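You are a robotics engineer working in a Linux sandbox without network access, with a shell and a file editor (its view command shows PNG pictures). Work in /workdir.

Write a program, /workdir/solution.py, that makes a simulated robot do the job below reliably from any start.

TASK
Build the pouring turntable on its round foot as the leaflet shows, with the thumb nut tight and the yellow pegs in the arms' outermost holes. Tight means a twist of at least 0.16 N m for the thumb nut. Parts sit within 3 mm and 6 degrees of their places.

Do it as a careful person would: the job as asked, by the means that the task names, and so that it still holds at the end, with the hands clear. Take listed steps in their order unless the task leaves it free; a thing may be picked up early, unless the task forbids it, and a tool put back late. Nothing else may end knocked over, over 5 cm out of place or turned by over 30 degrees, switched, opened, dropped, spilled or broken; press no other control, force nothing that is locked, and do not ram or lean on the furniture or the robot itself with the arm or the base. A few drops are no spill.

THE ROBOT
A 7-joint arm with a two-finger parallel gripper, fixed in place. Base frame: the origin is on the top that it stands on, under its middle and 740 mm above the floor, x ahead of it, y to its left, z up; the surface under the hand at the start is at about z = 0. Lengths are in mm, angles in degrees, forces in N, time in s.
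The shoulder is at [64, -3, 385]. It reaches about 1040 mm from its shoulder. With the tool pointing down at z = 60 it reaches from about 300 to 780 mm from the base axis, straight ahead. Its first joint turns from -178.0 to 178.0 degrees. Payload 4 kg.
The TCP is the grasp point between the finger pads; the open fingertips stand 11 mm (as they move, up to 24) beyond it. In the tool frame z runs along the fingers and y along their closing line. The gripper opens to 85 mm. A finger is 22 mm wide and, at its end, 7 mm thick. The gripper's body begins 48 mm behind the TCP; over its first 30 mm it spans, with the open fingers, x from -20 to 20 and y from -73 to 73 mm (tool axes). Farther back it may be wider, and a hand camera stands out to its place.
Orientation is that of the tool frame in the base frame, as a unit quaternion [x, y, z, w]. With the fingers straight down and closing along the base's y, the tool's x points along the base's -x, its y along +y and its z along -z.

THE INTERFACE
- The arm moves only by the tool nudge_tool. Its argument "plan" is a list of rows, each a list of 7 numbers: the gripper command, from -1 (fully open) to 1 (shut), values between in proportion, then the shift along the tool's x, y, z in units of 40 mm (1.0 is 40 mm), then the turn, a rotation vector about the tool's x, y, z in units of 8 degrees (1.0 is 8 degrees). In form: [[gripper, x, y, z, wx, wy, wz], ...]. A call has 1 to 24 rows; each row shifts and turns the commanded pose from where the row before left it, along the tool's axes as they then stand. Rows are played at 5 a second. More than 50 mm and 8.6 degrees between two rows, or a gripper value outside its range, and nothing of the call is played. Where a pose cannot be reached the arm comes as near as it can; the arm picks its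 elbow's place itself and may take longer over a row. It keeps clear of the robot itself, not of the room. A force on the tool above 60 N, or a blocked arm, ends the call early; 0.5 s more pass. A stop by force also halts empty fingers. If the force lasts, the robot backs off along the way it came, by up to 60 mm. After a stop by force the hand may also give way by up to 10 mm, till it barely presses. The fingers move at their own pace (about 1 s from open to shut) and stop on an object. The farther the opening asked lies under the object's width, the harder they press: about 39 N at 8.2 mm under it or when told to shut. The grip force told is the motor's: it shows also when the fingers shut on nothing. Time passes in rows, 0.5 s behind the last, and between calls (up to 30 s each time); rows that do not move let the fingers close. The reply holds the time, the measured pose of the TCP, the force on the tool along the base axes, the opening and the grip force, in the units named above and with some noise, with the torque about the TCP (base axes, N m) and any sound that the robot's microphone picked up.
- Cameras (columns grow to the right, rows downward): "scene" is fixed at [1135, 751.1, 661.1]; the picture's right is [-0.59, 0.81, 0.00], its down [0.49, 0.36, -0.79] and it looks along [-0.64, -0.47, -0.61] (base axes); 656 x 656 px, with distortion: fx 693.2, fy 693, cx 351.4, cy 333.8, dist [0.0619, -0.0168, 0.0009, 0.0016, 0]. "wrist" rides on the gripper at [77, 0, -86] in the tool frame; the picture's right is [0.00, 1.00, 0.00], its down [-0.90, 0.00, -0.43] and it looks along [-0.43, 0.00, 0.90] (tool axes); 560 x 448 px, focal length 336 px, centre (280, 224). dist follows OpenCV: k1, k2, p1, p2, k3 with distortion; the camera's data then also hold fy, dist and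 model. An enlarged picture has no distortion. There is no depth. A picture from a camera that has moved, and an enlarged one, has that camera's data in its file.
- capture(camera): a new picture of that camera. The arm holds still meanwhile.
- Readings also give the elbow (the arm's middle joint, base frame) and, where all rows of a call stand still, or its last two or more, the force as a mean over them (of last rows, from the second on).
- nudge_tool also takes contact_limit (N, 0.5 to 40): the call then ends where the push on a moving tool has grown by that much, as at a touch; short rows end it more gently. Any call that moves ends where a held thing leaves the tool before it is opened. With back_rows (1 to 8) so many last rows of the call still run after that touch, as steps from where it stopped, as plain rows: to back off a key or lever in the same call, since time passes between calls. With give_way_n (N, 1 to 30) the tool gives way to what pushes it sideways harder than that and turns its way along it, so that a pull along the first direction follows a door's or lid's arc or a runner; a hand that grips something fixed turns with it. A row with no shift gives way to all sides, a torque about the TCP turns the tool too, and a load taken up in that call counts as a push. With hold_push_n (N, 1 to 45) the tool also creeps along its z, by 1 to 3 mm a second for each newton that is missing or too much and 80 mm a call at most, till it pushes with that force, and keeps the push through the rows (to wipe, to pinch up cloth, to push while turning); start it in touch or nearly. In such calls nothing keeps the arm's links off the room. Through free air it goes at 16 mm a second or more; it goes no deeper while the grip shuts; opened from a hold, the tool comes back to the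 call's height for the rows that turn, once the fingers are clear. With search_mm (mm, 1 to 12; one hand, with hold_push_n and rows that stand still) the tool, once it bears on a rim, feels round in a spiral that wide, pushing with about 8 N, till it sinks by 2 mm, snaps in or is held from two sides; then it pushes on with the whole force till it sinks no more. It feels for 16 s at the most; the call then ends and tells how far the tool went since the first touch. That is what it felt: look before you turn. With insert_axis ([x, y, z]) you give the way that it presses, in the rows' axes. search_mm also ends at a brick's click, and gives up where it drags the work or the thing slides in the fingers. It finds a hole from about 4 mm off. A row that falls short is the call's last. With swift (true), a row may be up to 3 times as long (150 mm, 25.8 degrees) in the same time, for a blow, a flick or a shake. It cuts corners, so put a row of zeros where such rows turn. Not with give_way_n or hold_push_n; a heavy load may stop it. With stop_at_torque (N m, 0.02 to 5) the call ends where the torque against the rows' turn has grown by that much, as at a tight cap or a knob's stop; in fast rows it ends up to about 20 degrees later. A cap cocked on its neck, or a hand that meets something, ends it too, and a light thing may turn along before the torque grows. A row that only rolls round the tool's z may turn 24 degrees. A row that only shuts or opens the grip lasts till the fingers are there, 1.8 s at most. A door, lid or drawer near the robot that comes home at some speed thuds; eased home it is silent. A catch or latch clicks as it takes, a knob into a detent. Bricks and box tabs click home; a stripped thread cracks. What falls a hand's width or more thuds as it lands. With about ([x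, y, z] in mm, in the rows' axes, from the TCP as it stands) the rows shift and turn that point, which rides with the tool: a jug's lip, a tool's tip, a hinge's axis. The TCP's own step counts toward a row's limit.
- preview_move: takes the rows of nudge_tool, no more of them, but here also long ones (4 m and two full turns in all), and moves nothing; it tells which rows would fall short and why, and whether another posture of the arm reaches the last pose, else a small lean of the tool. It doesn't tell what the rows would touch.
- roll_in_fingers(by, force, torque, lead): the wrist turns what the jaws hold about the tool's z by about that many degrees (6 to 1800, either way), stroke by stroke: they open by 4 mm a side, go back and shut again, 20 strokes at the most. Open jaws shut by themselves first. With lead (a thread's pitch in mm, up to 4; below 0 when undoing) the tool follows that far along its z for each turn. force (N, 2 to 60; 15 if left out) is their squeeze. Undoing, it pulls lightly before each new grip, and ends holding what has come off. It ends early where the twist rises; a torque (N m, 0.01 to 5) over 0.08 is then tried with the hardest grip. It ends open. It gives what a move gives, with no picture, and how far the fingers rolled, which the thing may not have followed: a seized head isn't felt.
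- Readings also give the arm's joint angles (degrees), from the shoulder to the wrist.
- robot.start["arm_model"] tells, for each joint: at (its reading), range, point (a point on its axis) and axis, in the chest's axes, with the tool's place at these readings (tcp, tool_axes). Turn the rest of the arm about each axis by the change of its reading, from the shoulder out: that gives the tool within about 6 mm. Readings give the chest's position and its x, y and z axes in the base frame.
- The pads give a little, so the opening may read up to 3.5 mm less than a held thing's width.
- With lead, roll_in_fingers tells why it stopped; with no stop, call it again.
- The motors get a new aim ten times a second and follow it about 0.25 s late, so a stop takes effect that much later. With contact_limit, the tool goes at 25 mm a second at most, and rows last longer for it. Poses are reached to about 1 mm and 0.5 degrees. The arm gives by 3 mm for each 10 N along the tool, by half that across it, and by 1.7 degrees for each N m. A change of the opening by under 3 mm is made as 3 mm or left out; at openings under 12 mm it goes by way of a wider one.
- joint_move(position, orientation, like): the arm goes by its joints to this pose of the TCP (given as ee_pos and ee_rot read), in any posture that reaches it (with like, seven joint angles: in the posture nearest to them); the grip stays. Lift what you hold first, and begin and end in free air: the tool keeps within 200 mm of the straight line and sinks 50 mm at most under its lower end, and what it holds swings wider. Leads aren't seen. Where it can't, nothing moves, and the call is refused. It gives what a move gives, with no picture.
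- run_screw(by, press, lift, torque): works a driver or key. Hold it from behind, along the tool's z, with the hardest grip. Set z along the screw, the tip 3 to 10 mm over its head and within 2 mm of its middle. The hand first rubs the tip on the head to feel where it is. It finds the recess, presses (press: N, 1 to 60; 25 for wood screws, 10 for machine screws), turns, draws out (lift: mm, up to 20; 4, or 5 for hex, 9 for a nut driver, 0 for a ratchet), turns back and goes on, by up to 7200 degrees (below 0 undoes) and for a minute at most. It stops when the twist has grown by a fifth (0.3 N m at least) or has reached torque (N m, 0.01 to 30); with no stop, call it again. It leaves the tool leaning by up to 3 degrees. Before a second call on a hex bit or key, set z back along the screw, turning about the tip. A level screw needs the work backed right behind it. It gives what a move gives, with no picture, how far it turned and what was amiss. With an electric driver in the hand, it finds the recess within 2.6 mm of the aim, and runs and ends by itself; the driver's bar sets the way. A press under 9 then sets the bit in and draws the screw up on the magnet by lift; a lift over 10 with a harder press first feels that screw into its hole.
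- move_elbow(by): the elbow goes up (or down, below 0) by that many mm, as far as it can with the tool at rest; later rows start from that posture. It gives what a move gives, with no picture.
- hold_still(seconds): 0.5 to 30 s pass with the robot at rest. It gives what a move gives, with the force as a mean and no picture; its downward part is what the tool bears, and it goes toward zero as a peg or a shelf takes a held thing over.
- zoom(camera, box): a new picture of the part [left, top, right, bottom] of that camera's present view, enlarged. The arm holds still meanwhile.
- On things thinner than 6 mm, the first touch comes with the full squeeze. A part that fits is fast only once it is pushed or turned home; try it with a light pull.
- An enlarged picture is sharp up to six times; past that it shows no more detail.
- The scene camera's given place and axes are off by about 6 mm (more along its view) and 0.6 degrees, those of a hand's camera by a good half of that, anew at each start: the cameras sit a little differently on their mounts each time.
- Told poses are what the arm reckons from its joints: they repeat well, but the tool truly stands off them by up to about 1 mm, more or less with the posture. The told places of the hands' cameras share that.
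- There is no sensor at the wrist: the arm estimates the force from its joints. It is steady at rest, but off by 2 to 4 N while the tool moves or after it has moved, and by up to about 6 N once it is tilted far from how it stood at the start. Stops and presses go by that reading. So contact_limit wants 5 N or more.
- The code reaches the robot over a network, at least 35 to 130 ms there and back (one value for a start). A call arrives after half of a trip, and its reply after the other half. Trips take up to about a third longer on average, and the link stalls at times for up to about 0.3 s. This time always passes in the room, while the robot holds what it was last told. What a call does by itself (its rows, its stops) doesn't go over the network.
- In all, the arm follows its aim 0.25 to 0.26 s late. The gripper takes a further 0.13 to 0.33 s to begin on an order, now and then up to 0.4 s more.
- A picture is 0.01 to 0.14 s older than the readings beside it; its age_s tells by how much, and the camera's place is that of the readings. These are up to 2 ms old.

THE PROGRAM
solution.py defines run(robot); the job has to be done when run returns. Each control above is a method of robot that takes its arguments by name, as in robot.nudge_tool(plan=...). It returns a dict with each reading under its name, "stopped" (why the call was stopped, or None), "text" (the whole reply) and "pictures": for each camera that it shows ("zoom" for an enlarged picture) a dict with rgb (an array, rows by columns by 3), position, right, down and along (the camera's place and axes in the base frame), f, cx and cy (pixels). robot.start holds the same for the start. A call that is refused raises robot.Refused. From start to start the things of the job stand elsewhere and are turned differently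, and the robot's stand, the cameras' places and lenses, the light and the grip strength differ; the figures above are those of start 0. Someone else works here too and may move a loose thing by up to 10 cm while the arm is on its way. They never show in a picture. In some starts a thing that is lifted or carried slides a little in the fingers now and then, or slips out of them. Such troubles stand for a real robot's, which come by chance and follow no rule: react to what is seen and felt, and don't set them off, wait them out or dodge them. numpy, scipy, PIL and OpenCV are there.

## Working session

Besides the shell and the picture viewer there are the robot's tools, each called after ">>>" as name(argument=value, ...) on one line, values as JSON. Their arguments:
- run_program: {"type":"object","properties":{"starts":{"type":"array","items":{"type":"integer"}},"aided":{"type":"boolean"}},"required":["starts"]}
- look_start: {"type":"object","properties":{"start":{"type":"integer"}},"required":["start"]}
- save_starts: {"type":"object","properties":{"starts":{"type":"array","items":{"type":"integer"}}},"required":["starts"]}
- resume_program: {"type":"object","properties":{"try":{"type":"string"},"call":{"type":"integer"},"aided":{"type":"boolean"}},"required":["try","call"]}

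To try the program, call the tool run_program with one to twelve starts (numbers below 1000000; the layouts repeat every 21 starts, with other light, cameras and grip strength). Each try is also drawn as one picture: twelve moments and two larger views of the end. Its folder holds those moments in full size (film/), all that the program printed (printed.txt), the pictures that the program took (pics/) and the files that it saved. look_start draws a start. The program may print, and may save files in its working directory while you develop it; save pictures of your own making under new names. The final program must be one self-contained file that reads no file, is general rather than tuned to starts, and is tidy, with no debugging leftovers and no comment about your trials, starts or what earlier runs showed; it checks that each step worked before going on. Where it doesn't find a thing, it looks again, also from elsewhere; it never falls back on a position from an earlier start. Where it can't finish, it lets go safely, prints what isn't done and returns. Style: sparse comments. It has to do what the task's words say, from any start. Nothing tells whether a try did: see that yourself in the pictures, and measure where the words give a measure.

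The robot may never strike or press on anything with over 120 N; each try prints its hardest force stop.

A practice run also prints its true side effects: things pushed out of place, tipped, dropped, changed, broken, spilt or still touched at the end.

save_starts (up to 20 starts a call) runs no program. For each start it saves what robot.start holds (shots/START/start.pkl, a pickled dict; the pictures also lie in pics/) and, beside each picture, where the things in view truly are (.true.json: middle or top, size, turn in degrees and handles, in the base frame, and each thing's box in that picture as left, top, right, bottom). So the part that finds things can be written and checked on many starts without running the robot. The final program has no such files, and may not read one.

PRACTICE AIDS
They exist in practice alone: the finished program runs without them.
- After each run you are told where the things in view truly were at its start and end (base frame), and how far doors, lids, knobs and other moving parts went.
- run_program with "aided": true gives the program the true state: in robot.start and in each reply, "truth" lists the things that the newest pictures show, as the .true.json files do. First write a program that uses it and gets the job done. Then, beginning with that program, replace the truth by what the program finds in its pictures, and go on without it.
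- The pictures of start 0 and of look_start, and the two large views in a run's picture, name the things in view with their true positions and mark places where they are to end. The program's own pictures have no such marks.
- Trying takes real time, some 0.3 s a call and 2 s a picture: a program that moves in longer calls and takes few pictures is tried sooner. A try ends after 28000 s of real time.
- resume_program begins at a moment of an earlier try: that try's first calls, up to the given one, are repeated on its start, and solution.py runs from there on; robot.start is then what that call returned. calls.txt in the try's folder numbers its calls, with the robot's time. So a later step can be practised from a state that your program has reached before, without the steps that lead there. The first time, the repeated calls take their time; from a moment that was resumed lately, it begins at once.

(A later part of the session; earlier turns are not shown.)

```bash
cd /workdir; sed -n 1,430p dev/c_job.py
```

```text
# ---------------------------------------------------------------- the job

STACK = (SPACER, BEARING, HUB, GUARD, SHORT, LONG, WASHER, NUT)
ARMS = (SHORT, LONG)
DISCS = (SPACER, BEARING, WASHER)       # these are alike from both sides
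KEYED = (GUARD, SHORT, LONG)            # these fit the hub's square shank
# Heights of the parts' tops when in place, and how far above that a part may be let go.
SEATS = {FOOT: 104.0, SPACER: 40.0, BEARING: 51.0, HUB: 88.0, GUARD: 75.0, SHORT: 87.0, LONG: 87.0,
         WASHER: 91.0, NUT: 106.0, PEG: 120.0}
SLACK = {SPACER: 18, BEARING: 25, HUB: 30, GUARD: 16, SHORT: 5, LONG: 3, WASHER: 3, NUT: 8.7, PEG: 1.5}
PEG_HOLES = ((0, 87.0), (0, -87.0), (112.3, 0), (-112.3, 0))    # in the long arm's frame
PIN = 11.0                  # length of a peg's pin
BOARD = 9.0                 # height of the boards
STANDS = {PEG: 12.0, WASHER: 17.0}      # heights of the pegs' rack and the washer's rails
DECKS = {FOOT: (14.0, 80.0), GUARD: (63.6, 62.0), SHORT: (87.0, 126.0)}     # height and radius
PLATE = (120.0, 216.0)      # corner of the robot's plate, which overhangs the table
LEAFLET = (720.0, 110.0)    # x and y that the leaflet's lower edge does not pass
PALM = 42.0                 # room between the fingers, behind the TCP
CRUISE = 175.0
ARM_HOLD = 32.0             # the arms are held this far from their middles
TORQUE = 0.22
NUDGES = ((0, 0, 0), (0, 0, 0), (0.6, 0.3, -0.8), (-0.6, -0.3, 0.8), (-0.3, 0.6, 0), (0.3, -0.6, 0),
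          (1.2, 0, 0.8), (-1.2, 0, -0.8))
SURVEYS = (((560, 320, 90), (230, 340, 90)),
           ((600, 300, 20), (400, 420, 90), (190, 400, 120)),
           ((540, 200, 90), (330, 220, 90), (130, 380, 60)),
           ((520, 170, -40), (330, 300, 160), (640, 380, 40)))


def plausible(T):
    """How far to trust a match there: the leaflet, with its pictures of the parts, stands on the far side."""
    x, y = T[:2, 3]
    if not (-80 < x < 1000 and -50 < y < 540):
        return 0.0
    return 0.7 if x < LEAFLET[0] and y < LEAFLET[1] else 1.0


def width_in(shape, part, tool):
    endwise = abs(part[:3, 2] @ tool[:3, 1]) > 0.7
    return shape.height if endwise else shape.width


def flipped_over(shape, T):
    return T @ pose([0, 0, -shape.height], rot([180, 0, 0]))


def distinct(matches, least):
    """The matches that score enough, the best first, and one for each place."""
    kept = []
    for match in ranked(matches):
        if match.score > least and all(gap(match.pose, other.pose) > 15 for other in kept):
            kept.append(match)
    return kept


def run_up(shape, tool):
    """How far from a grasp the straight way in begins."""
    return max(shape.grip + 10, 30) if lean_of(tool) < STEEP else 120


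def sight_line(tool, part):
    return np.linspace(apply(tool, MOUNT[:3, 3]), part[:3, 3], 40)[:-3]


def locate_camera(sights, axis):
    """The camera's error on its mount and the spindle's top, from views and where each shows that top."""
    def misses(x):
        out = []
        for view, seen in sights:
            v = apply(inv(view.tool @ MOUNT @ pose(x[:3], rot(x[3:6]))), x[6:])
            out += [*(v - seen * v[2] / seen[2])[:2] / 0.12, (v[2] / seen[2] - 1) / 0.004]
        return np.r_[out, x[:3] / [3.5, 3.5, 7], x[3:6] / 0.35, (x[8] - FOOT.height) / 0.4]

    x = np.r_[np.zeros(6), axis[:3, 3]]
    for _ in range(3):
        x = least_squares(misses, x).x
        for i, (view, _) in enumerate(sights):
            view.camera = view.tool @ MOUNT @ pose(x[:3], rot(x[3:6]))
            top = view.fit(SPINDLE, pose(x[6:]), (9, 9, 9), FIXED, reach=0.8).pose
            sights[i] = view, apply(inv(view.camera), top[:3, 3])
    result = least_squares(misses, x)
    note("calibration", result.x.round(2), result.fun[:12].round(1))
    if abs(result.fun[:3 * len(sights)]).max() > 5:
        raise Trouble("the sights of the spindle do not agree")
    return pose(result.x[:3], rot(result.x[3:6])), pose(result.x[6:])


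class Builder:
    def __init__(self, robot):
        self.robot = robot
        self.hand = Hand(robot)
        self.views = []         # the last survey
        self.first_views = []
        self.emptied = []       # places emptied since then
        self.standing = []      # tall parts that wait on the boards
        self.origins = {}       # where each part was first picked up
        self.placed = {}
        self.pegs_in = 0
        self.axis = None        # the spindle's top
        self.held = None        # the held part's pose in the tool frame
        self.width = 0.0        # between the fingers
        self.put_by = None      # where the part in work was set down
        self.failed = []        # grasps that did not work on it
        self.calibrated = self.foot_lost = self.at_seat = self.tight = False

    # ---- getting about

    def travel(self, goal, *further):
        hand = self.hand
        if hand.flipped():
            self.rise()
            place = hand.shoulder * [1, 1, 0] + 330 * heading(hand.outward(hand.aim[:, 3])) + [0, 0, 260]
            hand.move(pose(place, hand.aim[:3, :3]))
            hand.unflip(place)
        top = CRUISE
        if gap(hand.aim, goal) < 40 and norm(rotvec(goal[:3, :3] @ hand.aim[:3, :3].T)) < 20:
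            top = min(max(hand.aim[2, 3], goal[2, 3]), CRUISE)
        ways = [hand.within_reach(raised(end, top - end[2, 3])) for end in (hand.aim, goal) if top - end[2, 3] > 1]
        hand.move(*ways, goal, *further, settle=3)

    def rise(self):
        hand = self.hand
        hand.feel(hand.within_reach(raised(hand.aim, max(CRUISE - hand.aim[2, 3], 0))), step=20)

    def peg_seat(self, index):
        hole = apply(self.placed[LONG], [*PEG_HOLES[index], 0])
        return pose([hole[0], hole[1], SEATS[PEG]])

    def pegs(self):
        return [self.peg_seat(i) for i in range(self.pegs_in)]

    def room(self, points, part):
        """The least distance from points round a part to what is built or stands in the way."""
        x, y, z = points.T

        def column(middle, radius, bottom, top):
            return np.max([np.hypot(x - middle[0, 3], y - middle[1, 3]) - radius, bottom - z, z - top], 0)

        gaps = [np.max([x - PLATE[0], y - PLATE[1], 68 - z, z - 104], 0),
                np.maximum(x - LEAFLET[0], y + z / 2 - min(LEAFLET[1], part[1, 3] - 6)),
                column(self.axis, 80, -20, 14), column(self.axis, 20, 0, 62), column(self.axis, 6, 0, 104)]
        gaps += [column(peg, 9, 87, 120) for peg in self.pegs()]
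        gaps += [column(T, 14, 0, T[2, 3]) for T in self.standing
                 if all(gap(T, place) > 40 for place in (part, *self.emptied))]
        gaps += [column(self.axis, radius, bottom, top) for shape, radius, bottom, top
                 in ((HUB, 13, 0, 87), (GUARD, 62, 56, 64), (NUT, 15, 87, 106)) if shape in self.placed]
        for shape in ARMS:
            if shape in self.placed:
                inside = apply(inv(self.placed[shape]), points) + [0, 0, 6]
                gaps.append((abs(inside) - [shape.radius - 4, 16, 6]).max(1))
        return np.min(gaps)

    def decks(self):
        """Heights and radii of the built faces that a part may have fallen on."""
        return [deck for shape, deck in DECKS.items() if shape is FOOT or shape in self.placed]

    # ---- finding things

    def survey(self, places):
        self.views, self.emptied = [], []
        if self.held is None:
            self.hand.set_opening(85)
        for x, y, yaw in places:
            self.travel(pose([x, y, 325], pointing(yaw)))
            self.views.append(self.hand.look())
        self.standing = [match.pose for shape, count in ((HUB, HUB not in self.placed), (PEG, 4 - self.pegs_in))
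                         for match in self.candidates(shape, STANDS.get(shape, BOARD) + shape.height)[:count]
                         if match.score > 0.5]

    def trusted(self, view, matches, z):
        """The matches at about height z, less those that show fitted pegs or are out of bounds."""
        fitted = [view.at_height(raised(peg, -22), z) for peg in self.pegs()]
        return [Match(m.pose, m.score * plausible(m.pose)) for m in matches if all(gap(m.pose, T) > 16 for T in fitted)]

    def candidates(self, shape, top, near_axis=0.0, views=None):
        """Upright matches in a survey at that height: anywhere, or within a distance of the axis."""
        found = []
        for view in views or self.views:
            middle = self.axis[:3, 3] if near_axis else view.tool[:3, 3] - 30 * view.tool[:3, 0]
            matches = view.scan(shape, pose([*middle[:2], top]), near_axis or 360, count=8 if shape is PEG else 2)
            found += self.trusted(view, matches, top - shape.height / 2)
        return distinct(found, 0.15 if shape in KEYED else 0.35)

    def fallen_candidates(self, shape, level, views):
        """Places in a survey where a small part may lie on its side or lean, on the table or a deck."""
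        turns = [T for T in attitudes(shape, 30) if tilt_of(T) > 20 and (shape is not PEG or 80 < tilt_of(T) < 100)]
        places = product(range(0, 1000, 120), range(10, 540, 120))
        if level > 20:
            places = [self.axis[:2, 3] + by for by in product((-60, 60), repeat=2)]
        found = []
        for (x, y), view in product(places, views):
            middle = np.array([x, y, level + 10])
            if (abs(view.project(middle) - view.centre) < view.size / 2 + 20).all():
                matches = [Match(pose(middle_of(shape, m.pose) + [0, 0, shape.height / 2]), m.score)
                           for m in view.scan_tipped(shape, [shifted(T, middle) for T in turns], 60)]
                found += self.trusted(view, matches, middle[2])
        return distinct(found, 0.15)

    def see_spindle(self, reach=10):
        shape = NUT if self.tight else SPINDLE
        top = raised(self.axis, SEATS.get(shape, FOOT.height) - self.axis[2, 3])
        view = self.hand.look(top[:3, 3] - [0, 0, 5], shape.radius + reach / 2)
        start = view.scan(shape, top, reach)[0]
        match = view.fit(shape, start.pose, (9, 9, 0 if self.calibrated else 6), FIXED, reach=0.8)
        self.foot_lost = start.score < 0.35 or match.score < 0.45
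        if self.foot_lost:
            raise Trouble("the spindle is not where it was")
        self.axis = pose([*match.pose[:2, 3], FOOT.height])
        return view, apply(inv(view.camera), match.pose[:3, 3])

    def find_foot(self):
        uppermost = next((s for s in KEYED[::-1] if s in self.placed), FOOT)
        for places in SURVEYS:
            self.survey(places)
            for match in self.candidates(CROSS if uppermost is LONG else uppermost, SEATS[uppermost])[:2]:
                self.axis = pose([*match.pose[:2, 3], FOOT.height])
                self.travel(pose(self.axis[:3, 3] + [0, 0, 140], pointing(90)))
                with suppress(Trouble):
                    sight = self.see_spindle(18)
                    if uppermost in self.placed:
                        yaw = nearest(yaw_of(match.pose), yaw_of(self.placed[uppermost]), 180)
                        self.placed[uppermost] = upright([*self.axis[:2, 3], SEATS[uppermost]], yaw)
                    return sight
        raise Trouble("the foot was not found")

    def calibrate(self):
        """Finds the camera's true place on the hand from several sights of the spindle."""
        sights = [self.find_foot()]
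        axis = self.axis
        for yaw in (170, 80, -10):
            self.axis = axis
            self.hand.move(pose(axis[:3, 3] + [0, 0, 35], pointing(yaw)), settle=3)
            sights.append(self.see_spindle(18))
        self.hand.mount_error, self.axis = locate_camera(sights, axis)
        self.calibrated = True
        self.first_views = self.views
        for view in self.views:
            view.camera = view.tool @ MOUNT @ self.hand.mount_error

    def measure(self, shape, guess, reach):
        """Where an upright part is, from a close picture."""
        if shape in ARMS:
            view = self.hand.look()
        else:
            view = self.hand.look(guess[:3, 3] - [0, 0, shape.height / 3], shape.radius + 0.7 * reach)
        self.close_view = view
        turn = 5 if shape.symmetry else 0
        levels = [STANDS.get(shape, BOARD), BOARD, 0]
        levels += [height for height, radius in self.decks() if gap(guess, self.axis) < radius + 15]
        tops = [level + shape.height for level in levels]
        fits = [Match(guess, 0)]
        for top in dict.fromkeys([guess[2, 3], *tops]):
            if abs(top - guess[2, 3]) > 30:
                continue
            start = view.scan(shape, view.at_height(guess, top), reach, 12 if shape in ARMS else 180)[0]
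            if start.score > 0.2:
                fits.append(view.fit(shape, start.pose, (5, 5, 5), (0, 0, turn)))
                if fits[-1].score > 0.8:
                    break
        match = best_of(fits)
        top = min(tops, key=lambda top: abs(top - match.pose[2, 3]))
        if match.score and abs(top - match.pose[2, 3]) < 1.5:
            return Match(view.fit(shape, view.at_height(match.pose, top), (5, 5, 0.1), (0, 0, turn)).pose, match.score)
        return match

    def viewpoints(self, part, first=()):
        """Poses from which to look at a part, the clearest first."""
        hand = self.hand
        around = [pose([*(part[:2, 3] + 110 * heading(yaw)[:2]), CRUISE], pointing(yaw))
                  for yaw in hand.outward(part[:, 3]) + np.arange(-150, 151, 30)]
        around = [T for T in around if hand.can_take(T)] or [hand.within_reach(T) for T in around]
        return sorted([*first, *around], key=lambda T: -min(
            self.room(apply(T, hand_points(85)), part), self.room(sight_line(T, part), part) + 8, 20))

    def measure_fallen(self, shape, guess):
        """How a part lies, from pictures taken on two sides."""
        hand = self.hand
        places = self.viewpoints(guess)
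        second = next((T for T in places if -0.6 < T[:3, 0] @ places[0][:3, 0] < 0.6), places[-1])
        hand.set_opening(85)
        views = []
        for T in (places[0], second):
            self.travel(T)
            views.append(hand.look(middle_of(shape, guess), max(shape.solid.size + 30, 74)))
        match = locate_fallen(views, shape, guess, 25)
        part = flipped_over(shape, match.pose) if shape in DISCS and match.pose[2, 2] < 0 else match.pose
        note("fallen", shape.name, "v", [v.n for v in views], "middle", middle_of(shape, part).round(1), "tilt", round(tilt_of(part)), "toward", round(bearing(part[:, 2])), "low", round(lowest_of(shape, part), 1), "score", round(match.score, 2), np.array(match.shares))
        return Match(levelled(part) if tilt_of(part) < 4 else part, match.score * (lowest_of(shape, part) > -4))

    def close_look(self, shape, guess):
        """The part's pose, or None if it is not there."""
        hand = self.hand
        if shape in ARMS and gap(guess, self.axis) > 250 and lean_of(self.grasp_pose(shape, guess)) > 10:
            guess = self.pull_in(shape, guess)
        T = self.grasp_pose(shape, guess)
        over = [standoff(T, max(height - T[2, 3], 45)) for height in (95, CRUISE) if lean_of(T) < STEEP]
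        T = self.viewpoints(guess, over)[0]
        hand.set_opening(85 if shape in ARMS or gap(T, guess) > 100 else shape.width + 30)
        self.travel(hand.within_reach(T))
        match = self.measure(shape, guess, 20)
        may_be_upturned = 180 in shape.rests and shape in self.origins
        if match.score < 0.75 or may_be_upturned:
            fallen = self.measure_fallen(shape, match.pose if match.score > 0.55 else guess)
            if fallen.score > 0.5 and (match.score < 0.55 or tilt_of(fallen.pose) > 1):
                return fallen.pose
        return match.pose if match.score > 0.55 else None

    def guesses(self, shape):
        """The places where the part may lie, the likeliest first."""
        if self.put_by is not None:
            guess, self.put_by = self.put_by, None
            yield guess
        top = STANDS.get(shape, BOARD) + shape.height
        tried, lookalikes = [], None

        def fresh(matches, count):
            for match in ranked(matches):
                if count and all(gap(match.pose, T) > 12 for T in self.emptied + tried):
                    count -= 1
                    yield match.pose
                    tried.append(match.pose)

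        yield from fresh(self.candidates(shape, top), 1)
        tried.clear()
        for places in SURVEYS:
            self.survey(places)
            decks = self.decks()[1:]
            found = self.candidates(shape, top)
            found += [m for level, radius in decks for m in self.candidates(shape, level + shape.height, radius)]
            note("flat", [(m.pose[:3, 3].round().tolist(), round(m.score, 2)) for m in ranked(found)[:4]])
            if shape in KEYED:
                yield from fresh(found, 3)
                continue
            yield from fresh([m for m in found if m.score > 0.75], 2)
            found += [m for level, _ in [(3, 0), *decks] for m in self.fallen_candidates(shape, level, self.views)]
            if lookalikes is None:
                lookalikes = self.candidates(shape, top, views=self.first_views)
                lookalikes += self.fallen_candidates(shape, 3, self.first_views)
            for match in found:
                match.score -= max((m.score / 2 for m in lookalikes if gap(m.pose, match.pose) < 20), default=0)
            note("any", [(middle_of(shape, m.pose).round().tolist(), round(m.score, 2)) for m in ranked(found)[:6]])
            yield from fresh(found, 3)

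    def find(self, shape):
        for guess in self.guesses(shape):
            part = self.close_look(shape, guess)
            if part is not None and all(norm((part - peg)[:3, 3]) > 12 for peg in self.pegs()):
                return part
        raise Missing(f"the {shape.name} was not found")

    # ---- picking up

    def grips(self, shape, part, yaw):
        """The tool's yaws that suit the part, each with the point to pinch."""
        out = self.hand.outward(part[:, 3])
        level = levelled(part)
        step = 180
        if yaw is None and shape.symmetry and shape is not GUARD:
            step = shape.symmetry
            yaw = nearest(yaw_of(level), out + (70 if shape in ARMS else 0), step)
        elif yaw is None:
            yaw, step = nearest(bearing(part[:, 2]), out, 30) if tilt_of(part) > 1 else out, 30
        hold = -ARM_HOLD if shape in ARMS else 0
        return [(yaw + turn, apply(part, hold * heading(yaw + turn - yaw_of(level)) - [0, 0, shape.waist]))
                for turn in sorted(range(step - 180, 181, step), key=abs)
                if abs(nearest(yaw + turn - out, 0, 360)) <= 160]

    def grasps(self, shape, part, yaw):
        """Tool poses that take the part, each with how awkward it is, the handiest first."""
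        hand = self.hand
        grips = self.grips(shape, part, yaw)
        axis, depth, floor = part[:3, 2], shape.grip - shape.waist, lowest_of(shape, part)
        if tilt_of(part) < 1:
            for yaw, waist in grips:
                yield hand.comfortable(waist - [0, 0, depth], yaw, fingertip(shape.width)), 0
        options = []
        for yaw, waist in grips:
            leans = [(0, 0), (min(tilt_of(part), 55), bearing(-axis))]
            for lean, toward in leans + list(product(range(11, 56, 11), yaw + np.arange(0, 360, 45))):
                R = pointing(yaw, lean, toward)
                width = width_in(shape, part, R)
                askew, aslant = np.degrees(np.arccos(np.clip([abs(axis @ R[:, 1]), -axis @ R[:, 2]], -1, 1)))
                if min(askew, 90 - askew) > 25 or askew < 45 and (shape is HUB or shape in KEYED):
                    continue
                T = pose(waist, R) @ pose([0, 0, depth - fingertip(width)])
                short = max(floor + 1 - apply(T, finger_points(width + 10))[:, 2].min(), 0)
                slide = np.clip(short / R[2, 0], -9, 9) if abs(R[2, 0]) > 0.05 else 0
                lift = short - slide * R[2, 0]
                T = raised(T @ pose([slide, 0, 0]), lift)
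                aslant = min(aslant, 180 - aslant) if shape in DISCS else aslant
                cost = aslant + 2 * min(askew, 90 - askew) + 30 * (askew < 45) + 4 * lift + lean / 10
                if lift < depth + 2 and hand.can_take(T):
                    options.append((T, cost))
        yield from sorted(options, key=lambda option: option[1])

    def room_for(self, shape, part, T):
        """How much room the hand and the camera's view have on the way to a grasp."""
        start = standoff(T, run_up(shape, T))
        way = [standoff(T, by) for by in range(0, int(run_up(shape, T)), 10)]
        way += [raised(start, by) for by in range(0, 90, 10)]
        body = hand_points(width_in(shape, part, T) + 10)
        points = [apply(place, body) for place in way]
        points = np.vstack(points + [sight_line(standoff(T, 30), part)] * bool(tilt_of(part) < 1))
        points[:, 2] = np.maximum(points[:, 2], lowest_of(shape, part) + 6)
        return self.room(points, part)

    def grasp_pose(self, shape, part, yaw=None):
        """The handiest grasp that has room and has not failed yet."""
        rated = []
        for T, cost in self.grasps(shape, part, yaw):
            room = self.room_for(shape, part, T)
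            failures = sum(gap(T, other) < 8 and abs(T[:3, 1] @ other[:3, 1]) > 0.8 and T[:3, 2] @ other[:3, 2] > 0.95
                           for other in self.failed)
            if room > 4 and not failures or gap(part, self.axis) < 3:
                return T
            rated.append(Match(T, min(room, 4) - cost / 15 - 4 * failures))
        if not rated:
            raise Missing(f"the {shape.name} lies out of reach")
        return best_of(rated).pose

    def pull_in(self, shape, part):
        """Slides an arm that lies too far out for a straight grip toward the robot."""
        hand = self.hand
        across = nearest(yaw_of(part) + 90, hand.outward(part[:3, 3]), 180)
        out = heading(across)
        need = 0
        while lean_of(self.grasp_pose(shape, shifted(part, -need * out))) > (7 if shape is SHORT else 3) and need < 95:
            need += 5
```

```bash
cd /workdir; sed -n 431,835p dev/c_job.py; cat dev/drops.py dev/drops_cfg.py
```

```text
        corner = part[:3, 3] + out * (shape.width / 2 + 13) - [0, 0, 9]
        for lean in range(10, 50):
            behind = pose(corner, pointing(across, lean, across)) @ pose([11, 0, -fingertip(60)])
            if hand.reaches(behind):
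                break
        hand.set_opening(60)
        self.travel(shifted(behind, -50 * behind[:3, 2] + [0, 0, 10]))
        for closer in (0, 5, 9):
            place = shifted(behind, -closer * out)
            hand.move(raised(place, 14), step=10, settle=2)
            hand.feel(place, step=4, settle=1, contact_limit=6)
            above = hand.pose[2, 3] - place[2, 3]
            if above < 6.5:
                break
        else:
            raise Trouble(f"there is no room behind the {shape.name}")
        hand.move(shifted(raised(behind, max(above, 0)), -(need + 7) * out), step=10)
        hand.move(shifted(hand.aim, 8 * out), shifted(hand.aim, 8 * out + [0, 0, 50]))
        return shifted(part, -need * out)

    def holds(self):
        return self.hand.command == 1 and -4 < self.hand.opening - self.width < 1.7

    def close_on(self, shape, part, T):
        hand = self.hand
        floor, waist = lowest_of(shape, part), apply(part, [0, 0, -shape.waist])

        def lowest(tool):
            return apply(tool, hand_points(hand.opening))[:, 2].min() - floor

        hand.move(standoff(T, 8), step=8, contact_limit=8)
        by_touch = shape is WASHER and tilt_of(part) < 1 and lowest(T) > -3
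        touched = by_touch and hand.feel(T, raised(T, -lowest(T) - 4), step=3, settle=1, contact_limit=6)
        if not touched:
            hand.feel(T, step=6, settle=1, contact_limit=8)
        if lowest(hand.pose) > (5 if touched else waist[2] - floor + 1.5):
            raise Trouble(f"the fingers met something beside the {shape.name}")
        if touched:
            part = raised(part, lowest(hand.pose))
        hand.grip(0)
        note("picked", shape.name, hand.opening, (hand.pose[:3, 3] - T[:3, 3]).round(2), "lean", round(lean_of(T), 1), "bend", round(hand.bend(T), 1), "part", part[:3, 3].round(1), "room", round(self.room_for(shape, part, T), 1), "held lean", round(lean_of(inv(part) @ T)))
        if not self.holds():
            raise Trouble(f"the fingers missed the {shape.name}")
        held = inv(hand.pose) @ part
        if shape in DISCS and held[2, 2] > 0:
            held = flipped_over(shape, held)
        pinched, axis = apply(held, [0, 0, -shape.waist]), held[:3, 2]
        squared = axis if shape in ARMS else axis * ([1, 0, 1] if self.width == shape.width else [0, 1, 0])
        self.held = pose(pinched * [1, 0, 1], rot(np.degrees(np.cross(axis, squared / norm(squared))))) @ pose(-pinched) @ held

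    def grasp(self, shape, part, T):
        """Takes a part with the tool at T and lifts it, with a last look on the way."""
        hand = self.hand
        self.width = width_in(shape, part, T)
        opening = self.width + (6 if shape in ARMS and self.failed else 10)
        clear, way = max(shape.grip + 10, 30), run_up(shape, T)
        hand.set_opening(opening)
        self.travel(standoff(T, way), standoff(T, clear))
        try:
            if gap(part, self.axis) > 3 and tilt_of(part) < 1:
                match = self.measure(shape, part, 8)
                seen = match.pose
                if match.score < 0.55 or gap(seen, part) > 8:
                    raise Trouble(f"the {shape.name} is not where it was seen")
                turn = yaw_of(seen) - yaw_of(part) if shape.symmetry and shape is not GUARD else 0
                turn = nearest(turn, 0, shape.symmetry or 360)
                part, T = seen, upright(seen[:3, 3], turn) @ pose(-part[:3, 3]) @ T
            hand.move(standoff(T, clear), settle=1)
            self.close_on(shape, part, T)
            self.emptied.append(part)
            self.origins.setdefault(shape, part)
            hand.move(standoff(hand.aim, way), step=10)
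        except Trouble:
            self.held = None
            self.failed.append(T)
            hand.grip(opening)
            hand.feel(standoff(T, way), step=20)
            raise
        overlap = PLATE[1] + 12 + (62 if shape is GUARD else shape.radius) - part[1, 3]
        if overlap > 0 and part[0, 3] < PLATE[0] + 75:
            hand.move(shifted(hand.aim, [0, overlap, 0]), step=20)

    def pick(self, shape, part=None):
        part = self.find(shape) if part is None else part
        out, level = self.hand.outward(part[:, 3]), lowest_of(shape, part)
        flat_washer = shape is WASHER and tilt_of(part) < 1
        if shape in ARMS and tilt_of(part) > 90:
            raise Missing(f"the {shape.name} lies upside down")
        if flat_washer and abs(level - STANDS[WASHER]) < 2 and gap(part, self.axis) > 100:
            rails = self.close_view.scan(RAILS, raised(part, -shape.height), 3)[0].pose
            rails = self.close_view.fit(RAILS, rails, (3, 3, 0), (0, 0, 5)).pose
            T = raised(self.grasp_pose(shape, part, nearest(yaw_of(rails), out - 30, 180)), -6)
        elif flat_washer and abs(level - SEATS[LONG]) < 3 and gap(part, self.axis) > 20:
            along = nearest(yaw_of(self.placed[LONG]), bearing((part - self.axis)[:, 3]), 90)
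            T = self.grasp_pose(shape, part, nearest(along + 90, out, 180))
        else:
            T = self.grasp_pose(shape, part)
        if gap(part, self.axis) > 3 and self.room_for(shape, part, T) < -6:
            raise Missing(f"there is no room for the hand at the {shape.name}")
        self.grasp(shape, part, T)

    # ---- setting down

    def free_place(self, shape):
        """Where a part can rest: in an emptied place on a board, away from the stack."""
        owners = [s for s in (SPACER, BEARING, NUT) if s in self.placed]
        if shape in KEYED or not owners:
            return upright(self.origins[shape][:3, 3], yaw_of(self.origins[shape]))
        owner = max(owners, key=lambda s: min(gap(self.origins[s], self.axis), 200))
        return raised(pose(self.origins[owner][:3, 3]), shape.height - owner.height)

    def put_aside(self, shape):
        """Sets the held part down in a free place: upright, or so that it tips upright, or else on its side."""
        hand = self.hand
        place = self.free_place(shape)
        out = hand.outward(place[:, 3])
        wrist = bearing(-inv(self.held)[:, 2])
        rated = []
        for tilt in (0, 90) if shape is PEG else (0, 15, 30, 40, 90, 105):
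            turned = pose(R=rot(tilt * heading(wrist - 90))) @ pose([0, 0, shape.height / 2])
            turned = raised(turned, -shape.height - lowest_of(shape, turned))
            for turn in range(0, 360, 180 if shape in ARMS else 10):
                part = place @ upright([0, 0, 0], turn) @ turned
                T = part @ inv(self.held)
                room = self.room(np.vstack([apply(raised(T, by), hand_points(self.width + 12)) for by in (6, 40, 80)]), part)
                handy = (part[:3, 2] if tilt > 45 else -T[:3, 2]) @ heading(out + 100)
                rating = 1000 * hand.can_take(T) + 40 * min(room, 8) - tilt + 5 * handy
                rated.append(Match(T, rating - max(abs(nearest(yaw_of(T) - out, 0, 360)) - 120, 0)))
        T = best_of(rated).pose
        self.travel(raised(T, 15))
        if not self.holds():
            raise Trouble(f"the {shape.name} left the fingers")
        hand.feel(raised(T, -4), step=3, settle=1, contact_limit=5)
        note("set down", shape.name, (hand.pose - T)[:3, 3].round(2), (hand.pose @ self.held)[:3, 3].round(1), "tilt", round(tilt_of(hand.pose @ self.held)), "lean", round(lean_of(T)))
        part, self.held = T @ self.held, None
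        hand.grip(self.width + 12)
        hand.move(standoff(hand.aim, 55), step=12)
        self.put_by = levelled(pose(middle_of(shape, part), part[:3, :3])) @ pose([0, 0, shape.height / 2])

    def holds_badly(self, shape):
        if shape is NUT:
            return lean_of(inv(self.held)) > 6 or norm(self.held[:2, 3]) > 3
        return lean_of(inv(self.held)) > STEEP + 5

    # ---- putting in place

    def see_held(self, shape):
        """Measures how the part lies in the fingers."""
        hand = self.hand
        middle = apply(hand.pose @ self.held, [0, 0, -shape.height / 2 if shape in (PEG, HUB) else 0])
        view = hand.look(middle, min(shape.radius, 40) + 8)
        expected = view.tool @ self.held
        axes = view.tool[:3, :3]
        yaw = 3 if shape.symmetry else 0

        def fit(start, roll, pitch):
            return view.fit(shape, start, (4, 1.5, 4), (roll, pitch, yaw), prior=expected, axes=axes)

        found = view.scan(shape, expected, 8, turn=4)[0].pose
        play = (4, 4) if shape in ARMS else (0, 0)
        match = fit(expected, *play)
        slid = best_of(fit(view.at_height(found, found[2, 3] - by), *play) for by in (0, 3, 7))
        if slid.score > match.score + 0.04:
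            match = slid
        for pitch in (0, -7, 7, -14, 14) if match.score < 0.8 else (0,):
            turned = pose(match.pose[:3, 3], rot(pitch * axes[:, 1]) @ expected[:3, :3])
            tilted = fit(view.scan(shape, turned, 4, turn=4)[0].pose, 3, 6)
            if tilted.score > match.score + 0.06:
                match = tilted
        held = inv(view.tool) @ match.pose
        note("held", shape.name, "expected", self.held[:3, 3].round(2), "moved", (held - self.held)[:3, 3].round(2),
             rotvec(held[:3, :3] @ self.held[:3, :3].T).round(2), round(match.score, 2))
        if match.score > 0.4:
            self.held = held
        return match.score > 0.4

    def tool_for(self, shape, seat, yaw):
        """The tool's pose, turned to about `yaw`, that puts the held part at `seat`."""
        turn = yaw - yaw_of(seat @ inv(self.held))
        if shape.symmetry:
            turn = round(turn / shape.symmetry) * shape.symmetry
        return seat @ upright([0, 0, 0], turn) @ inv(self.held)

    def expected_seat(self, shape):
        if shape is PEG:
            return self.peg_seat(self.pegs_in)
        yaw = self.hand.outward(self.axis[:, 3]) + 45
        if shape in (GUARD, SHORT):
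            yaw = nearest(yaw_of(self.placed.get(GUARD, self.placed[HUB])), yaw, 90)
        if shape is LONG:
            yaw = yaw_of(self.placed[SHORT]) + 90
        return upright([*self.axis[:2, 3], SEATS[shape]], yaw)

    def see_cross(self):
        """Looks how the arms are turned on the spindle."""
        self.travel(pose(self.axis[:3, 3] + [0, 0, 190], pointing(60)))
        view = self.hand.look()
        guess = upright([*self.axis[:2, 3], SEATS[LONG]], yaw_of(self.placed[LONG]))
        start = view.scan(CROSS, guess, 5, turn=90)[0]
        match = view.fit(CROSS, start.pose, (1, 1, 1), (0.3, 0.3, 5))
        if match.score < 0.5:
            self.foot_lost = True
            raise Trouble("the arms are not where they were")
        self.placed[LONG], self.placed[SHORT] = match.pose, match.pose @ upright([0, 0, 0], 90)

    def see_seat(self, shape):
        """Looks where the held part has to go."""
        hand = self.hand
        if shape is PEG:
            hole = raised(self.expected_seat(PEG), PIN - PEG.height)
            view = hand.look(hole[:3, 3], 14)
            match = view.fit(HOLE, view.scan(HOLE, hole, 8)[0].pose, (5, 5, 0), FIXED, reach=0.8)
            if match.score < 0.5:
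                raise Trouble("the peg's hole was not seen")
            return raised(match.pose, PEG.height - PIN)
        self.see_spindle()
        seat = self.expected_seat(shape)
        if shape in KEYED:
            guess = upright([*self.axis[:2, 3], SEATS[HUB]], yaw_of(seat))
            view = hand.look(guess[:3, 3], 24)
            start = view.scan(SHANK, guess, 1)[0].pose
            shank = view.fit(SHANK, start, (0.3, 0.3, 0.3), (0, 0, 5),
                             prior=pose(guess[:3, 3], start[:3, :3]), reach=0.7).pose
            note("shank", (shank - guess)[:3, 3].round(2), round(yaw_of(shank) - yaw_of(guess), 2))
            seat = upright([*shank[:2, 3], SEATS[shape]], yaw_of(shank))
        return seat

    def rub(self, seat, goal):
        """Circles, pressing lightly, on whatever the held part has caught on."""
        pressed = raised(goal, self.hand.pose[2, 3] - goal[2, 3] - 2.5)
        circle = [shifted(turned_about(seat, 1.5 * np.sin(1.3 * i)) @ pressed,
                          heading(45 * i) * min(0.4 + 0.06 * i, 1.3)) for i in range(22)]
        self.hand.play(circle + [pressed] * 2)

    def lower(self, shape, seat, T):
        """Lowers the held part to its seat. Where it catches, it is lifted a
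        little, shifted and turned."""
        hand = self.hand
        lowest = SEATS[LONG] + fingertip(hand.opening) if shape is WASHER else self.axis[2, 3] - PALM
        short = max(lowest - T[2, 3], 0)

        def descend(goal, limit):
            hand.feel(raised(goal, short or -2), step=4, settle=1, contact_limit=limit)
            if not self.holds():
                raise Trouble(f"the {shape.name} left the fingers")
            note("down", shape.name, i, "left", (hand.pose - goal)[:3, 3].round(2), "short", round(short, 1))
            return hand.pose[2, 3] - T[2, 3] - short

        for i, (*shift, turn) in enumerate(NUDGES):
            goal = turned_about(seat, turn if shape in KEYED + (PEG,) else -10 * i) @ T
            goal = shifted(goal, goal[:3, :2] @ shift * [1, 1, 0])
            if i:
                clear = PIN + 3 if shape is PEG else hand.pose[2, 3] - T[2, 3] + 5
                hand.move(raised(hand.aim, 5), raised(goal, clear), step=3, settle=2)
            left = descend(goal, 10 if i and shape in (SPACER, BEARING, HUB) else 6)
            if shape in KEYED and left > 3:
                self.rub(seat, goal)
                left = descend(goal, 6)
            if left < (SLACK[shape] if i or shape in (NUT, PEG) else 3):
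                return
        raise Trouble(f"the {shape.name} did not go down")

    def put(self, shape, attempt):
        hand = self.hand
        seat = self.expected_seat(shape)
        yaw = hand.outward(seat[:, 3]) + {PEG: 0, LONG: -30}.get(shape, 30 + 5 * attempt)
        if shape is PEG and hand.bend(self.tool_for(shape, seat, yaw)) < 9:
            yaw += 90
        entry = PIN if shape is PEG else self.axis[2, 3] - seat[2, 3] + shape.height
        T = raised(self.tool_for(shape, seat, yaw), entry + 14)
        aside = [0, 42, 0] if shape in ARMS else [-{GUARD: 80, PEG: 22}.get(shape, shape.radius + 12), 0, 0]
        self.travel(shifted(T, T[:3, :3] @ aside * [1, 1, 0]))
        if not self.holds():
            raise Trouble(f"the {shape.name} left the fingers")
        if not self.see_held(shape) and attempt % 3 == 2 or self.holds_badly(shape):
            self.put_aside(shape)
            raise Trouble(f"the {shape.name} lay badly in the fingers")
        seat = self.see_seat(shape)
        T = self.tool_for(shape, seat, yaw)
        hand.move(raised(T, entry + 9), settle=3)
        self.at_seat = True
        hand.move(raised(T, entry + 3), step=3, settle=2)
        self.lower(shape, seat, T)
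        if shape is NUT:
            self.tighten()
        self.let_go(shape)

    def let_go(self, shape):
        hand = self.hand
        self.held = None
        hand.grip(shape.width + 10)
        hand.move(raised(hand.aim, max(150 - hand.aim[2, 3], 45)), step=20, settle=2)

    def tighten(self):
        hand = self.hand
        self.held = None
        for _ in range(5):
            stopped = hand.read(self.robot.roll_in_fingers(by=1800, force=15, torque=TORQUE, lead=1.25))
            hand.aim = hand.pose
            if stopped:
                self.tight = "torque asked for" in stopped
                break

    def see_placed(self, shape):
        """The part's pose if it is over its seat, at any height, else None."""
        hand = self.hand
        seat = self.expected_seat(shape)
        if gap(hand.aim, seat) > ARM_HOLD + 8 or hand.aim[2, 3] > 200:
            self.travel(pose([*seat[:2, 3], CRUISE], pointing(hand.outward(seat[:, 3]))))
        if shape not in (PEG, NUT):
            self.see_spindle()
            seat = self.expected_seat(shape)
        view = hand.look(apply(seat, [0, 0, -15 if shape is PEG else 0]), {GUARD: 70}.get(shape, min(shape.radius, 60) + 12))
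        fits = []
        for by in range(0, int(max(self.axis[2, 3] + shape.height - seat[2, 3], PIN)), 4):
            start = view.scan(shape, raised(seat, by), 2, turn=12 if shape in ARMS else 45)[0].pose
            fits.append(view.fit(shape, start, (1, 1, 3) if shape is PEG else (0.2, 0.2, 3),
                                 (0, 0, 5 if shape.symmetry else 0), prior=pose(raised(seat, by)[:3, 3], start[:3, :3])))
            if fits[0].score > 0.7:
                break
        match = max(fits, key=lambda m: m.score + 0.2 * (abs(m.pose[2, 3] - seat[2, 3]) < 3))
        note("placed", shape.name, (match.pose - seat)[:3, 3].round(2), round(match.score, 2), np.array(match.shares))
        return match.pose if match.score > 0.4 and match.pose[2, 3] > seat[2, 3] - 4 else None

    def is_done(self, shape, part):
        if part[2, 3] > SEATS[shape] + (2 if shape is WASHER else 3) or shape is NUT and not self.tight:
            return False
        if shape is PEG:
            self.pegs_in += 1
        else:
            self.placed[shape] = part
        return True

    # ---- the order of work

    def advance(self, shape, attempt):
        """Takes the next step with a part; tells when it is seen to be in place."""
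        if not self.calibrated:
            self.calibrate()
        if self.foot_lost:
            self.find_foot()
        if shape is PEG and not self.at_seat and (attempt or not self.pegs_in):
            self.see_cross()
        if self.held is None:
            part = self.see_placed(shape) if self.at_seat else None
            if part is not None and self.is_done(shape, part):
                return True
            if part is not None and shape is NUT:
                self.hand.move(self.grasp_pose(shape, part), step=8, settle=1, contact_limit=8)
                self.tighten()
                self.let_go(shape)
                return False
            self.at_seat = part is not None
            self.pick(shape, part)
            self.at_seat = False
        if self.holds_badly(shape):
            self.put_aside(shape)
        else:
            self.put(shape, attempt)
        return False

    def recover(self):
        hand = self.hand
        if self.held is None or not self.holds():
            self.held = None
            self.views = []
            hand.grip(max(hand.opening, self.width + 10))
        self.rise()

    def install(self, shape):
        self.at_seat, self.put_by, self.failed = False, None, []
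        searches = 0
        for attempt in range(20):
            try:
                if self.advance(shape, attempt):
                    return True
            except (Trouble, self.robot.Refused) as trouble:
                print(f"{shape.name}: {trouble}")
                self.recover()
                if isinstance(trouble, Missing):
                    self.at_seat = True
                    searches += 1
                    if searches == 3:
                        break
        if self.held is not None:
            with suppress(Trouble, self.robot.Refused):
                self.put_aside(shape)
        return False

    def build(self):
        """Builds the turntable; tells what is left undone."""
        todo = list(STACK) + [PEG] * len(PEG_HOLES)
        while todo and self.install(todo[0]):
            del todo[0]
        self.rise()
        self.hand.feel(self.hand.within_reach(raised(self.hand.aim, 70)))
        return todo


def run(robot):
    undone = Builder(robot).build()
    if undone:
        print("Not done, still to be fitted:", ", ".join(shape.name for shape in undone))
    else:
        print("The turntable is built.")
# injected drops, for practice runs with aid only
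import random, os
_rng = random.Random(os.getpid() + int(_time.time()))
_cfg = {}
exec(open('/workdir/dev/drops_cfg.py').read(), globals(), _cfg)
_NAMES = {SPACER: 'spacer', BEARING: 'bearing', HUB: 'hub', GUARD: 'guard', SHORT: 'short', LONG: 'long', WASHER: 'washer', NUT: 'nut', PEG: 'peg'}
class _Held(Exception): pass
def _truth(shape):
    t = robot.capture(camera='scene')
    return t, [(x['centre'], x['yaw'], x['tilt']) for x in t.get('truth', []) if _NAMES[shape] in x['name']]
def _drop(b, shape, k):
    hand = b.hand
    o = b.origins[shape]
    b.travel(hand.within_reach(pose([min(o[0, 3], 760), o[1, 3], CRUISE], b.tool_for(shape, b.expected_seat(shape), hand.outward(b.axis[:, 3]) + 30)[:3, :3])))
    seat = b.expected_seat(shape)
    yaw = hand.outward(seat[:, 3]) + {PEG: 0, LONG: -30}.get(shape, 30)
    entry = PIN if shape is PEG else b.axis[2, 3] - seat[2, 3] + shape.height
    T = raised(b.tool_for(shape, seat, yaw), entry + 14)
    aside = [0, 42, 0] if shape in ARMS else [-{GUARD: 80, PEG: 22}.get(shape, shape.radius + 12), 0, 0]
    goal = shifted(T, T[:3, :3] @ aside * [1, 1, 0])
    poses = hand.path(hand.aim, raised(goal, max(CRUISE - goal[2, 3], 0)), hand.joints[6], 40)[0] + [goal]
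    row = _rng.randrange(max(len(poses) - _cfg.get('LAST', 99), 0), len(poses))
    poses = poses[:row + 4]
    chain = [hand.aim] + poses
    plan = [[1.0 if i < row else float(1 - (b.width + 16) / 42.5), *map(float, s[:3, 3] / 40), *map(float, rotvec(s[:3, :3]) / 8)] for i, s in enumerate(inv(a) @ c for a, c in zip(chain, chain[1:]))]
    hand.read(robot.nudge_tool(plan=plan[:24])); hand.aim = hand.pose; hand.set_opening(b.width + 16)
    hand.read(robot.hold_still(seconds=3))
    b.recover()
    t, tr = _truth(shape)
    _w('* DROP', shape.name, k, 'row', row, 'of', len(poses), 'from', chain[min(row + 1, len(chain) - 1)][:3, 3].round(0), 'axis', b.axis[:2, 3].round(0), 'truth', tr, 'next v', _n[0] + 1, 't', hand.reply['t'])
def drop_test(b):
    plan = _cfg['choose'](_rng, b)
    todo = [s for s in STACK + (PEG,) * 4 if s is not NUT or NUT in plan][len(b.placed):]
    real_put = Builder.put
    def held(self, shape, attempt):
        self.travel(pose([300, 330, CRUISE], self.hand.aim[:3, :3])) if 0 else None
        raise _Held
    res = []
    for shape in todo:
        n = plan.pop(shape, 0)
        for k in range(n):
            Builder.put = held
            try:
                b.install(shape); ok = False
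            except _Held: ok = True
            Builder.put = real_put
            if k: res.append((shape.name, ok)); _w('* RESULT', shape.name, k - 1, ok, 't', b.hand.reply['t'])
            if not ok: _print('DROPTEST', res); return
            b.see_held(shape); b.origins.setdefault(shape, b.hand.pose)
            _drop(b, shape, k)
        if shape is NUT:
            def fake(self):
                self.held = None; raise _Held
            Builder.tighten = fake
        try: ok = b.install(shape)
        except _Held: ok = True; plan.clear()
        if n: res.append((shape.name, ok)); _w('* RESULT', shape.name, n - 1, ok, 't', b.hand.reply['t'])
        if not ok or not plan: break
    _print('DROPTEST', res)
def choose(rng, b):
    import os
    n = len([d for d in os.listdir('/workdir/dev/cnt')]); open(f'/workdir/dev/cnt/{os.getpid()}_{n}', 'w')
    sets = [{SPACER: 5, BEARING: 5}, {HUB: 5, GUARD: 3}, {SHORT: 3, LONG: 3}, {WASHER: 4, NUT: 4}, {PEG: 6}, {BEARING: 3, HUB: 4}]
    return dict(sets[n % len(sets)])
```

```bash
cd /workdir; ls runs | tail -20; cat dev/mont.py dev/t17.py dev/lib.py; grep -h -E 'out of reach' runs/023_*/log.txt | cut -c1-330 | awk '!s[$5$6]++' | head -20
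```

```text
020_start28
020_start29
021_start0
021_start1
021_start2
021_start3
021_start4
021_start5
022_start0
022_start1
022_start2
022_start3
022_start4
022_start5
023_start0
023_start1
023_start2
023_start3
023_start4
023_start5
import sys
from PIL import Image
def mont(files,out,cols=3,w=560):
    ims=[Image.open(f).convert('RGB') if isinstance(f,str) else Image.fromarray(f) for f in files]
    ims=[m.resize((w,int(m.height*w/m.width))) for m in ims]
    h=max(m.height for m in ims)
    W=Image.new('RGB',(cols*w,h*((len(ims)+cols-1)//cols)))
    for i,m in enumerate(ims): W.paste(m,((i%cols)*w,(i//cols)*h))
    W.save(out)
if __name__=='__main__':
    mont(sys.argv[4:],sys.argv[1],int(sys.argv[2]),int(sys.argv[3]))
exec(open('/workdir/dev/lib.py').read())
import time,os
SH={s.name:s for s in STACK+(PEG,FOOT)}
def builder(run,k):
    d,h,t=pickle.load(open(f'/workdir/runs/{run}/state_{k}.pkl','rb'))
    hand=Hand.__new__(Hand); hand.__dict__.update(h)
    b=Builder.__new__(Builder); b.__dict__.update(d); b.hand=hand; b.put_by=None; b.standing=d.get('standing',[])
    for k in ('origins','placed'): setattr(b,k,{SH[n]:T for n,T in d[k].items() if n in SH})
    return b
def drops(pat):
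    for f in sorted(glob.glob(f'/workdir/runs/{pat}/log.txt')):
        run=f.split('/')[-2]; k=0
        for l in open(f):
            m=re.match(r'\* ==== install .* state_(\d+)',l)
            if m: k=int(m[1])
            m=re.match(r'\* DROP (.*?) \d row.*axis \[(.*?)\] truth (.*) next v (\d+)',l)
            if m: yield run,k,SH[m[1]],[float(x) for x in m[2].split()],eval(m[3]),int(m[4])
if __name__=='__main__':
  for run,k,sh,ax,tr,n in drops(sys.argv[1]):
    tr=[t for t in tr if not (sh is PEG and t[2]<20)]
    if tr and all(min(t[2],180-t[2])<12 for t in tr) : continue
    b=builder(run,k); b.axis=pose([*ax,104]); 
    while abs(load(run,n).tool[2,3]-325)>2: n+=1
    b.views=[load(run,n),load(run,n+1)]
    t=time.time(); flat=b.candidates(sh,STANDS.get(sh,BOARD)+sh.height)
    fal=b.fallen_candidates(sh,3,b.views) if sh not in KEYED else []
    def show(ms): return ' '.join(('**' if any(norm(middle_of(sh,m.pose)[:2]-x[0][:2])<22 for x in tr) else '')+f'({middle_of(sh,m.pose)[0]:.0f},{middle_of(sh,m.pose)[1]:.0f})@{tilt_of(m.pose):.0f}={m.score:.2f}' for m in ms)
    print(run,n,sh.name,[(x[0],x[2]) for x in tr],f't={time.time()-t:.1f}','\n   flat',show(flat[:4]),'\n   fallen',show(fal[:7]))
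  if len(sys.argv)>2:
    b=builder('020_start19',0); b.axis=pose([434.5,231.4,104]); sh=SPACER; tr=[]
    for ns in ((9,10),(14,15,16)):
        b.views=[load('020_start19',n) for n in ns]
        print('   flat',show(b.candidates(sh,21)[:4]),'\n   fallen',show(b.fallen_candidates(sh,3,b.views)[:7]))
import sys,pickle,re,glob,json

from PIL import Image
exec(''.join(open(f'/workdir/dev/{f}.py').read() for f in ("a_vision","b_hand","c_job")))
note=print
np.set_printoptions(suppress=True,linewidth=220,precision=2)
def load(run,n):
    d=pickle.load(open(f'/workdir/runs/{run}/v{n:03d}.pkl','rb')); v=View(d['picture'],d['tool'],inv(d['tool']@MOUNT)@d['camera'],d['opening']); v.n=n; return v
def scanr(v,T,mk,vals):
    eye=apply(inv(T),v.camera[:3,3]); res=[]
    for a in vals:
        p,t=mk(a)(eye); e,n,vis,f=v._edges(apply(T,p),t@T[:3,:3].T,3)
        miss=abs(((v.project(apply(T,p))-e)*n).sum(1))
        res.append((f&(miss<0.8)).sum()/max(vis.sum(),15))
    res=np.array(res)
    return [(round(float(vals[i]),2),round(float(res[i]),2)) for i in range(1,len(vals)-1) if res[i]>=res[i-1] and res[i]>res[i+1] and res[i]>.3]
def heldviews(run,name='peg'):
    out=[];last=None
    for l in open(f'/workdir/runs/{run}/log.txt'):
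        m=re.match(r'\s+fit v(\d+) ',l)
        if m: last=int(m[1])
        m=re.match(r'\* held '+name+r' expected \[(.*?)\] moved',l)
        if m: out.append((last,np.array([float(x) for x in m[1].split()])))
    return out
def draw(v,shape,T,scale=2,gain=1.5):
    im=cv2.resize(np.clip(v.rgb*gain,0,255).astype(np.uint8),None,fx=scale,fy=scale,interpolation=cv2.INTER_CUBIC); eye=apply(inv(T),v.camera[:3,3])
    for o in shape.edges or shape.outlines:
        for u in v.project(apply(T,o(eye)[0])):
            ok=v.sample(v.clear,u[None,None])[0,0]>.5
            cv2.circle(im,(int(round((u[0]+.5)*scale-.5)),int(round((u[1]+.5)*scale-.5))),2,(255,0,255) if ok else (0,255,255),-1)
    return im
  >> t 262.9 [275.2, 6.2, 174.2] yaw 32 F [0.4, -1.8, 1.9] w 84.7 j [-39, 28, -53, 144, 53, 28, -29] !! ['out of reach, approached as far as the arm can: row 3 (row 3: joint 4 at its end (1 is at the shoulder); short by 5.0 mm and 2.0 degrees)']
PRINT thrust bearing: the hand did not get there (out of reach)
  >> t 163.3 [582.8, 217.9, 142.4] yaw -99 F [2.6, -1.0, 1.9] w 28.4 j [24, 83, 4, 10, 0, 117, -127] !! ['out of reach, approached as far as the arm can: row 22 (row 22: joint 6 at its end (1 is at the shoulder); short by 13.0 mm and 0.0 degrees)']
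PRINT hub: the hand did not get there (out of reach)
  >> t 579.5 [251.9, 102.3, 175.5] yaw 9 F [1.3, -1.2, -0.2] w 85.2 j [6, 20, -26, 144, 28, 19, -50] !! ['out of reach, approached as far as the arm can: row 9 (row 9: joint 4 at its end (1 is at the shoulder); short by 5.0 mm and 1.0 degrees)']
  >> t 662.2 [249.3, 108.2, 175.3] yaw 11 F [0.4, -0.8, 1.2] w 85.2 j [11, 19, -23, 144, 24, 18, -45] !! ['out of reach, approached as far as the arm can: row 9 (row 9: joint 4 at its end (1 is at the shoulder); short by 8.0 mm and 2.0 degrees)']
  >> t 738.2 [249.1, 104.7, 175.5] yaw 10 F [0.9, -0.5, 0.4] w 85.2 j [2, 21, -32, 144, 33, 20, -55] !! ['out of reach, approached as far as the arm can: row 9 (row 9: joint 4 at its end (1 is at the shoulder); short by 4.0 mm and 1.0 degrees)']
  >> t 821.8 [254.0, 102.1, 175.7] yaw 9 F [0.1, -2.7, 0.2] w 85.2 j [16, 18, -13, 144, 14, 18, -35] !! ['out of reach, approached as far as the arm can: row 9 (row 9: joint 4 at its end (1 is at the shoulder); short by 7.0 mm and 2.0 degrees)']
  >> t 900.0 [252.7, 101.2, 175.2] yaw 9 F [0.2, -1.3, 1.0] w 85.2 j [7, 19, -24, 145, 27, 18, -48] !! ['out of reach, approached as far as the arm can: row 9 (row 9: joint 4 at its end (1 is at the shoulder); short by 6.0 mm and 2.0 degrees)']
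  >> t 976.8 [251.0, 101.4, 175.7] yaw 10 F [0.7, 0.0, 1.0] w 85.2 j [-1, 21, -35, 144, 37, 21, -58] !! ['out of reach, approached as far as the arm can: row 9 (row 9: joint 4 at its end (1 is at the shoulder); short by 4.0 mm and 1.0 degrees)']
  >> t 1060.2 [254.4, 102.7, 175.4] yaw 8 F [-1.8, -1.3, 1.3] w 85.2 j [16, 18, -14, 144, 15, 17, -35] !! ['out of reach, approached as far as the arm can: row 9 (row 9: joint 4 at its end (1 is at the shoulder); short by 7.0 mm and 2.0 degrees)']
  >> t 1138.9 [250.9, 100.8, 176.0] yaw 9 F [-1.0, -2.0, 2.0] w 85.2 j [5, 20, -28, 145, 28, 19, -49] !! ['out of reach, approached as far as the arm can: row 9 (row 9: joint 4 at its end (1 is at the shoulder); short by 4.0 mm and 1.0 degrees)']
  >> t 1222.7 [254.1, 101.4, 174.3] yaw 8 F [1.1, -1.9, 1.3] w 85.2 j [8, 20, -23, 144, 26, 18, -47] !! ['out of reach, approached as far as the arm can: row 9 (row 9: joint 4 at its end (1 is at the shoulder); short by 7.0 mm and 2.0 degrees)']
  >> t 1299.5 [247.9, 105.3, 175.3] yaw 11 F [0.5, -1.2, 0.6] w 85.2 j [0, 21, -35, 145, 37, 21, -58] !! ['out of reach, approached as far as the arm can: row 9 (row 9: joint 4 at its end (1 is at the shoulder); short by 5.0 mm and 1.0 degrees)']
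  >> t 1383.1 [253.4, 105.2, 175.0] yaw 10 F [0.6, -2.1, 1.5] w 85.2 j [16, 18, -15, 144, 16, 17, -36] !! ['out of reach, approached as far as the arm can: row 9 (row 9: joint 4 at its end (1 is at the shoulder); short by 7.0 mm and 2.0 degrees)']
  >> t 1460.0 [250.2, 104.3, 174.8] yaw 10 F [0.0, -1.0, 0.7] w 85.2 j [6, 20, -27, 145, 29, 18, -49] !! ['out of reach, approached as far as the arm can: row 9 (row 9: joint 4 at its end (1 is at the shoulder); short by 6.0 mm and 2.0 degrees)']
  >> t 1542.6 [254.5, 101.0, 175.1] yaw 9 F [1.0, -0.7, 2.0] w 85.2 j [12, 19, -19, 144, 21, 18, -41] !! ['out of reach, approached as far as the arm can: row 9 (row 9: joint 4 at its end (1 is at the shoulder); short by 7.0 mm and 2.0 degrees)']
  >> t 1619.7 [250.8, 105.4, 174.4] yaw 10 F [1.6, -0.6, 0.7] w 85.2 j [2, 21, -32, 145, 35, 19, -56] !! ['out of reach, approached as far as the arm can: row 9 (row 9: joint 4 at its end (1 is at the shoulder); short by 6.0 mm and 2.0 degrees)']
  >> t 1701.5 [251.8, 106.2, 175.1] yaw 10 F [-0.5, -1.3, 1.8] w 85.2 j [15, 18, -15, 145, 17, 17, -37] !! ['out of reach, approached as far as the arm can: row 9 (row 9: joint 4 at its end (1 is at the shoulder); short by 7.0 mm and 2.0 degrees)']
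  >> t 1778.9 [251.6, 101.7, 175.7] yaw 9 F [0.0, -0.3, 0.2] w 85.2 j [6, 19, -26, 145, 28, 19, -49] !! ['out of reach, approached as far as the arm can: row 9 (row 9: joint 4 at its end (1 is at the shoulder); short by 5.0 mm and 1.0 degrees)']
```

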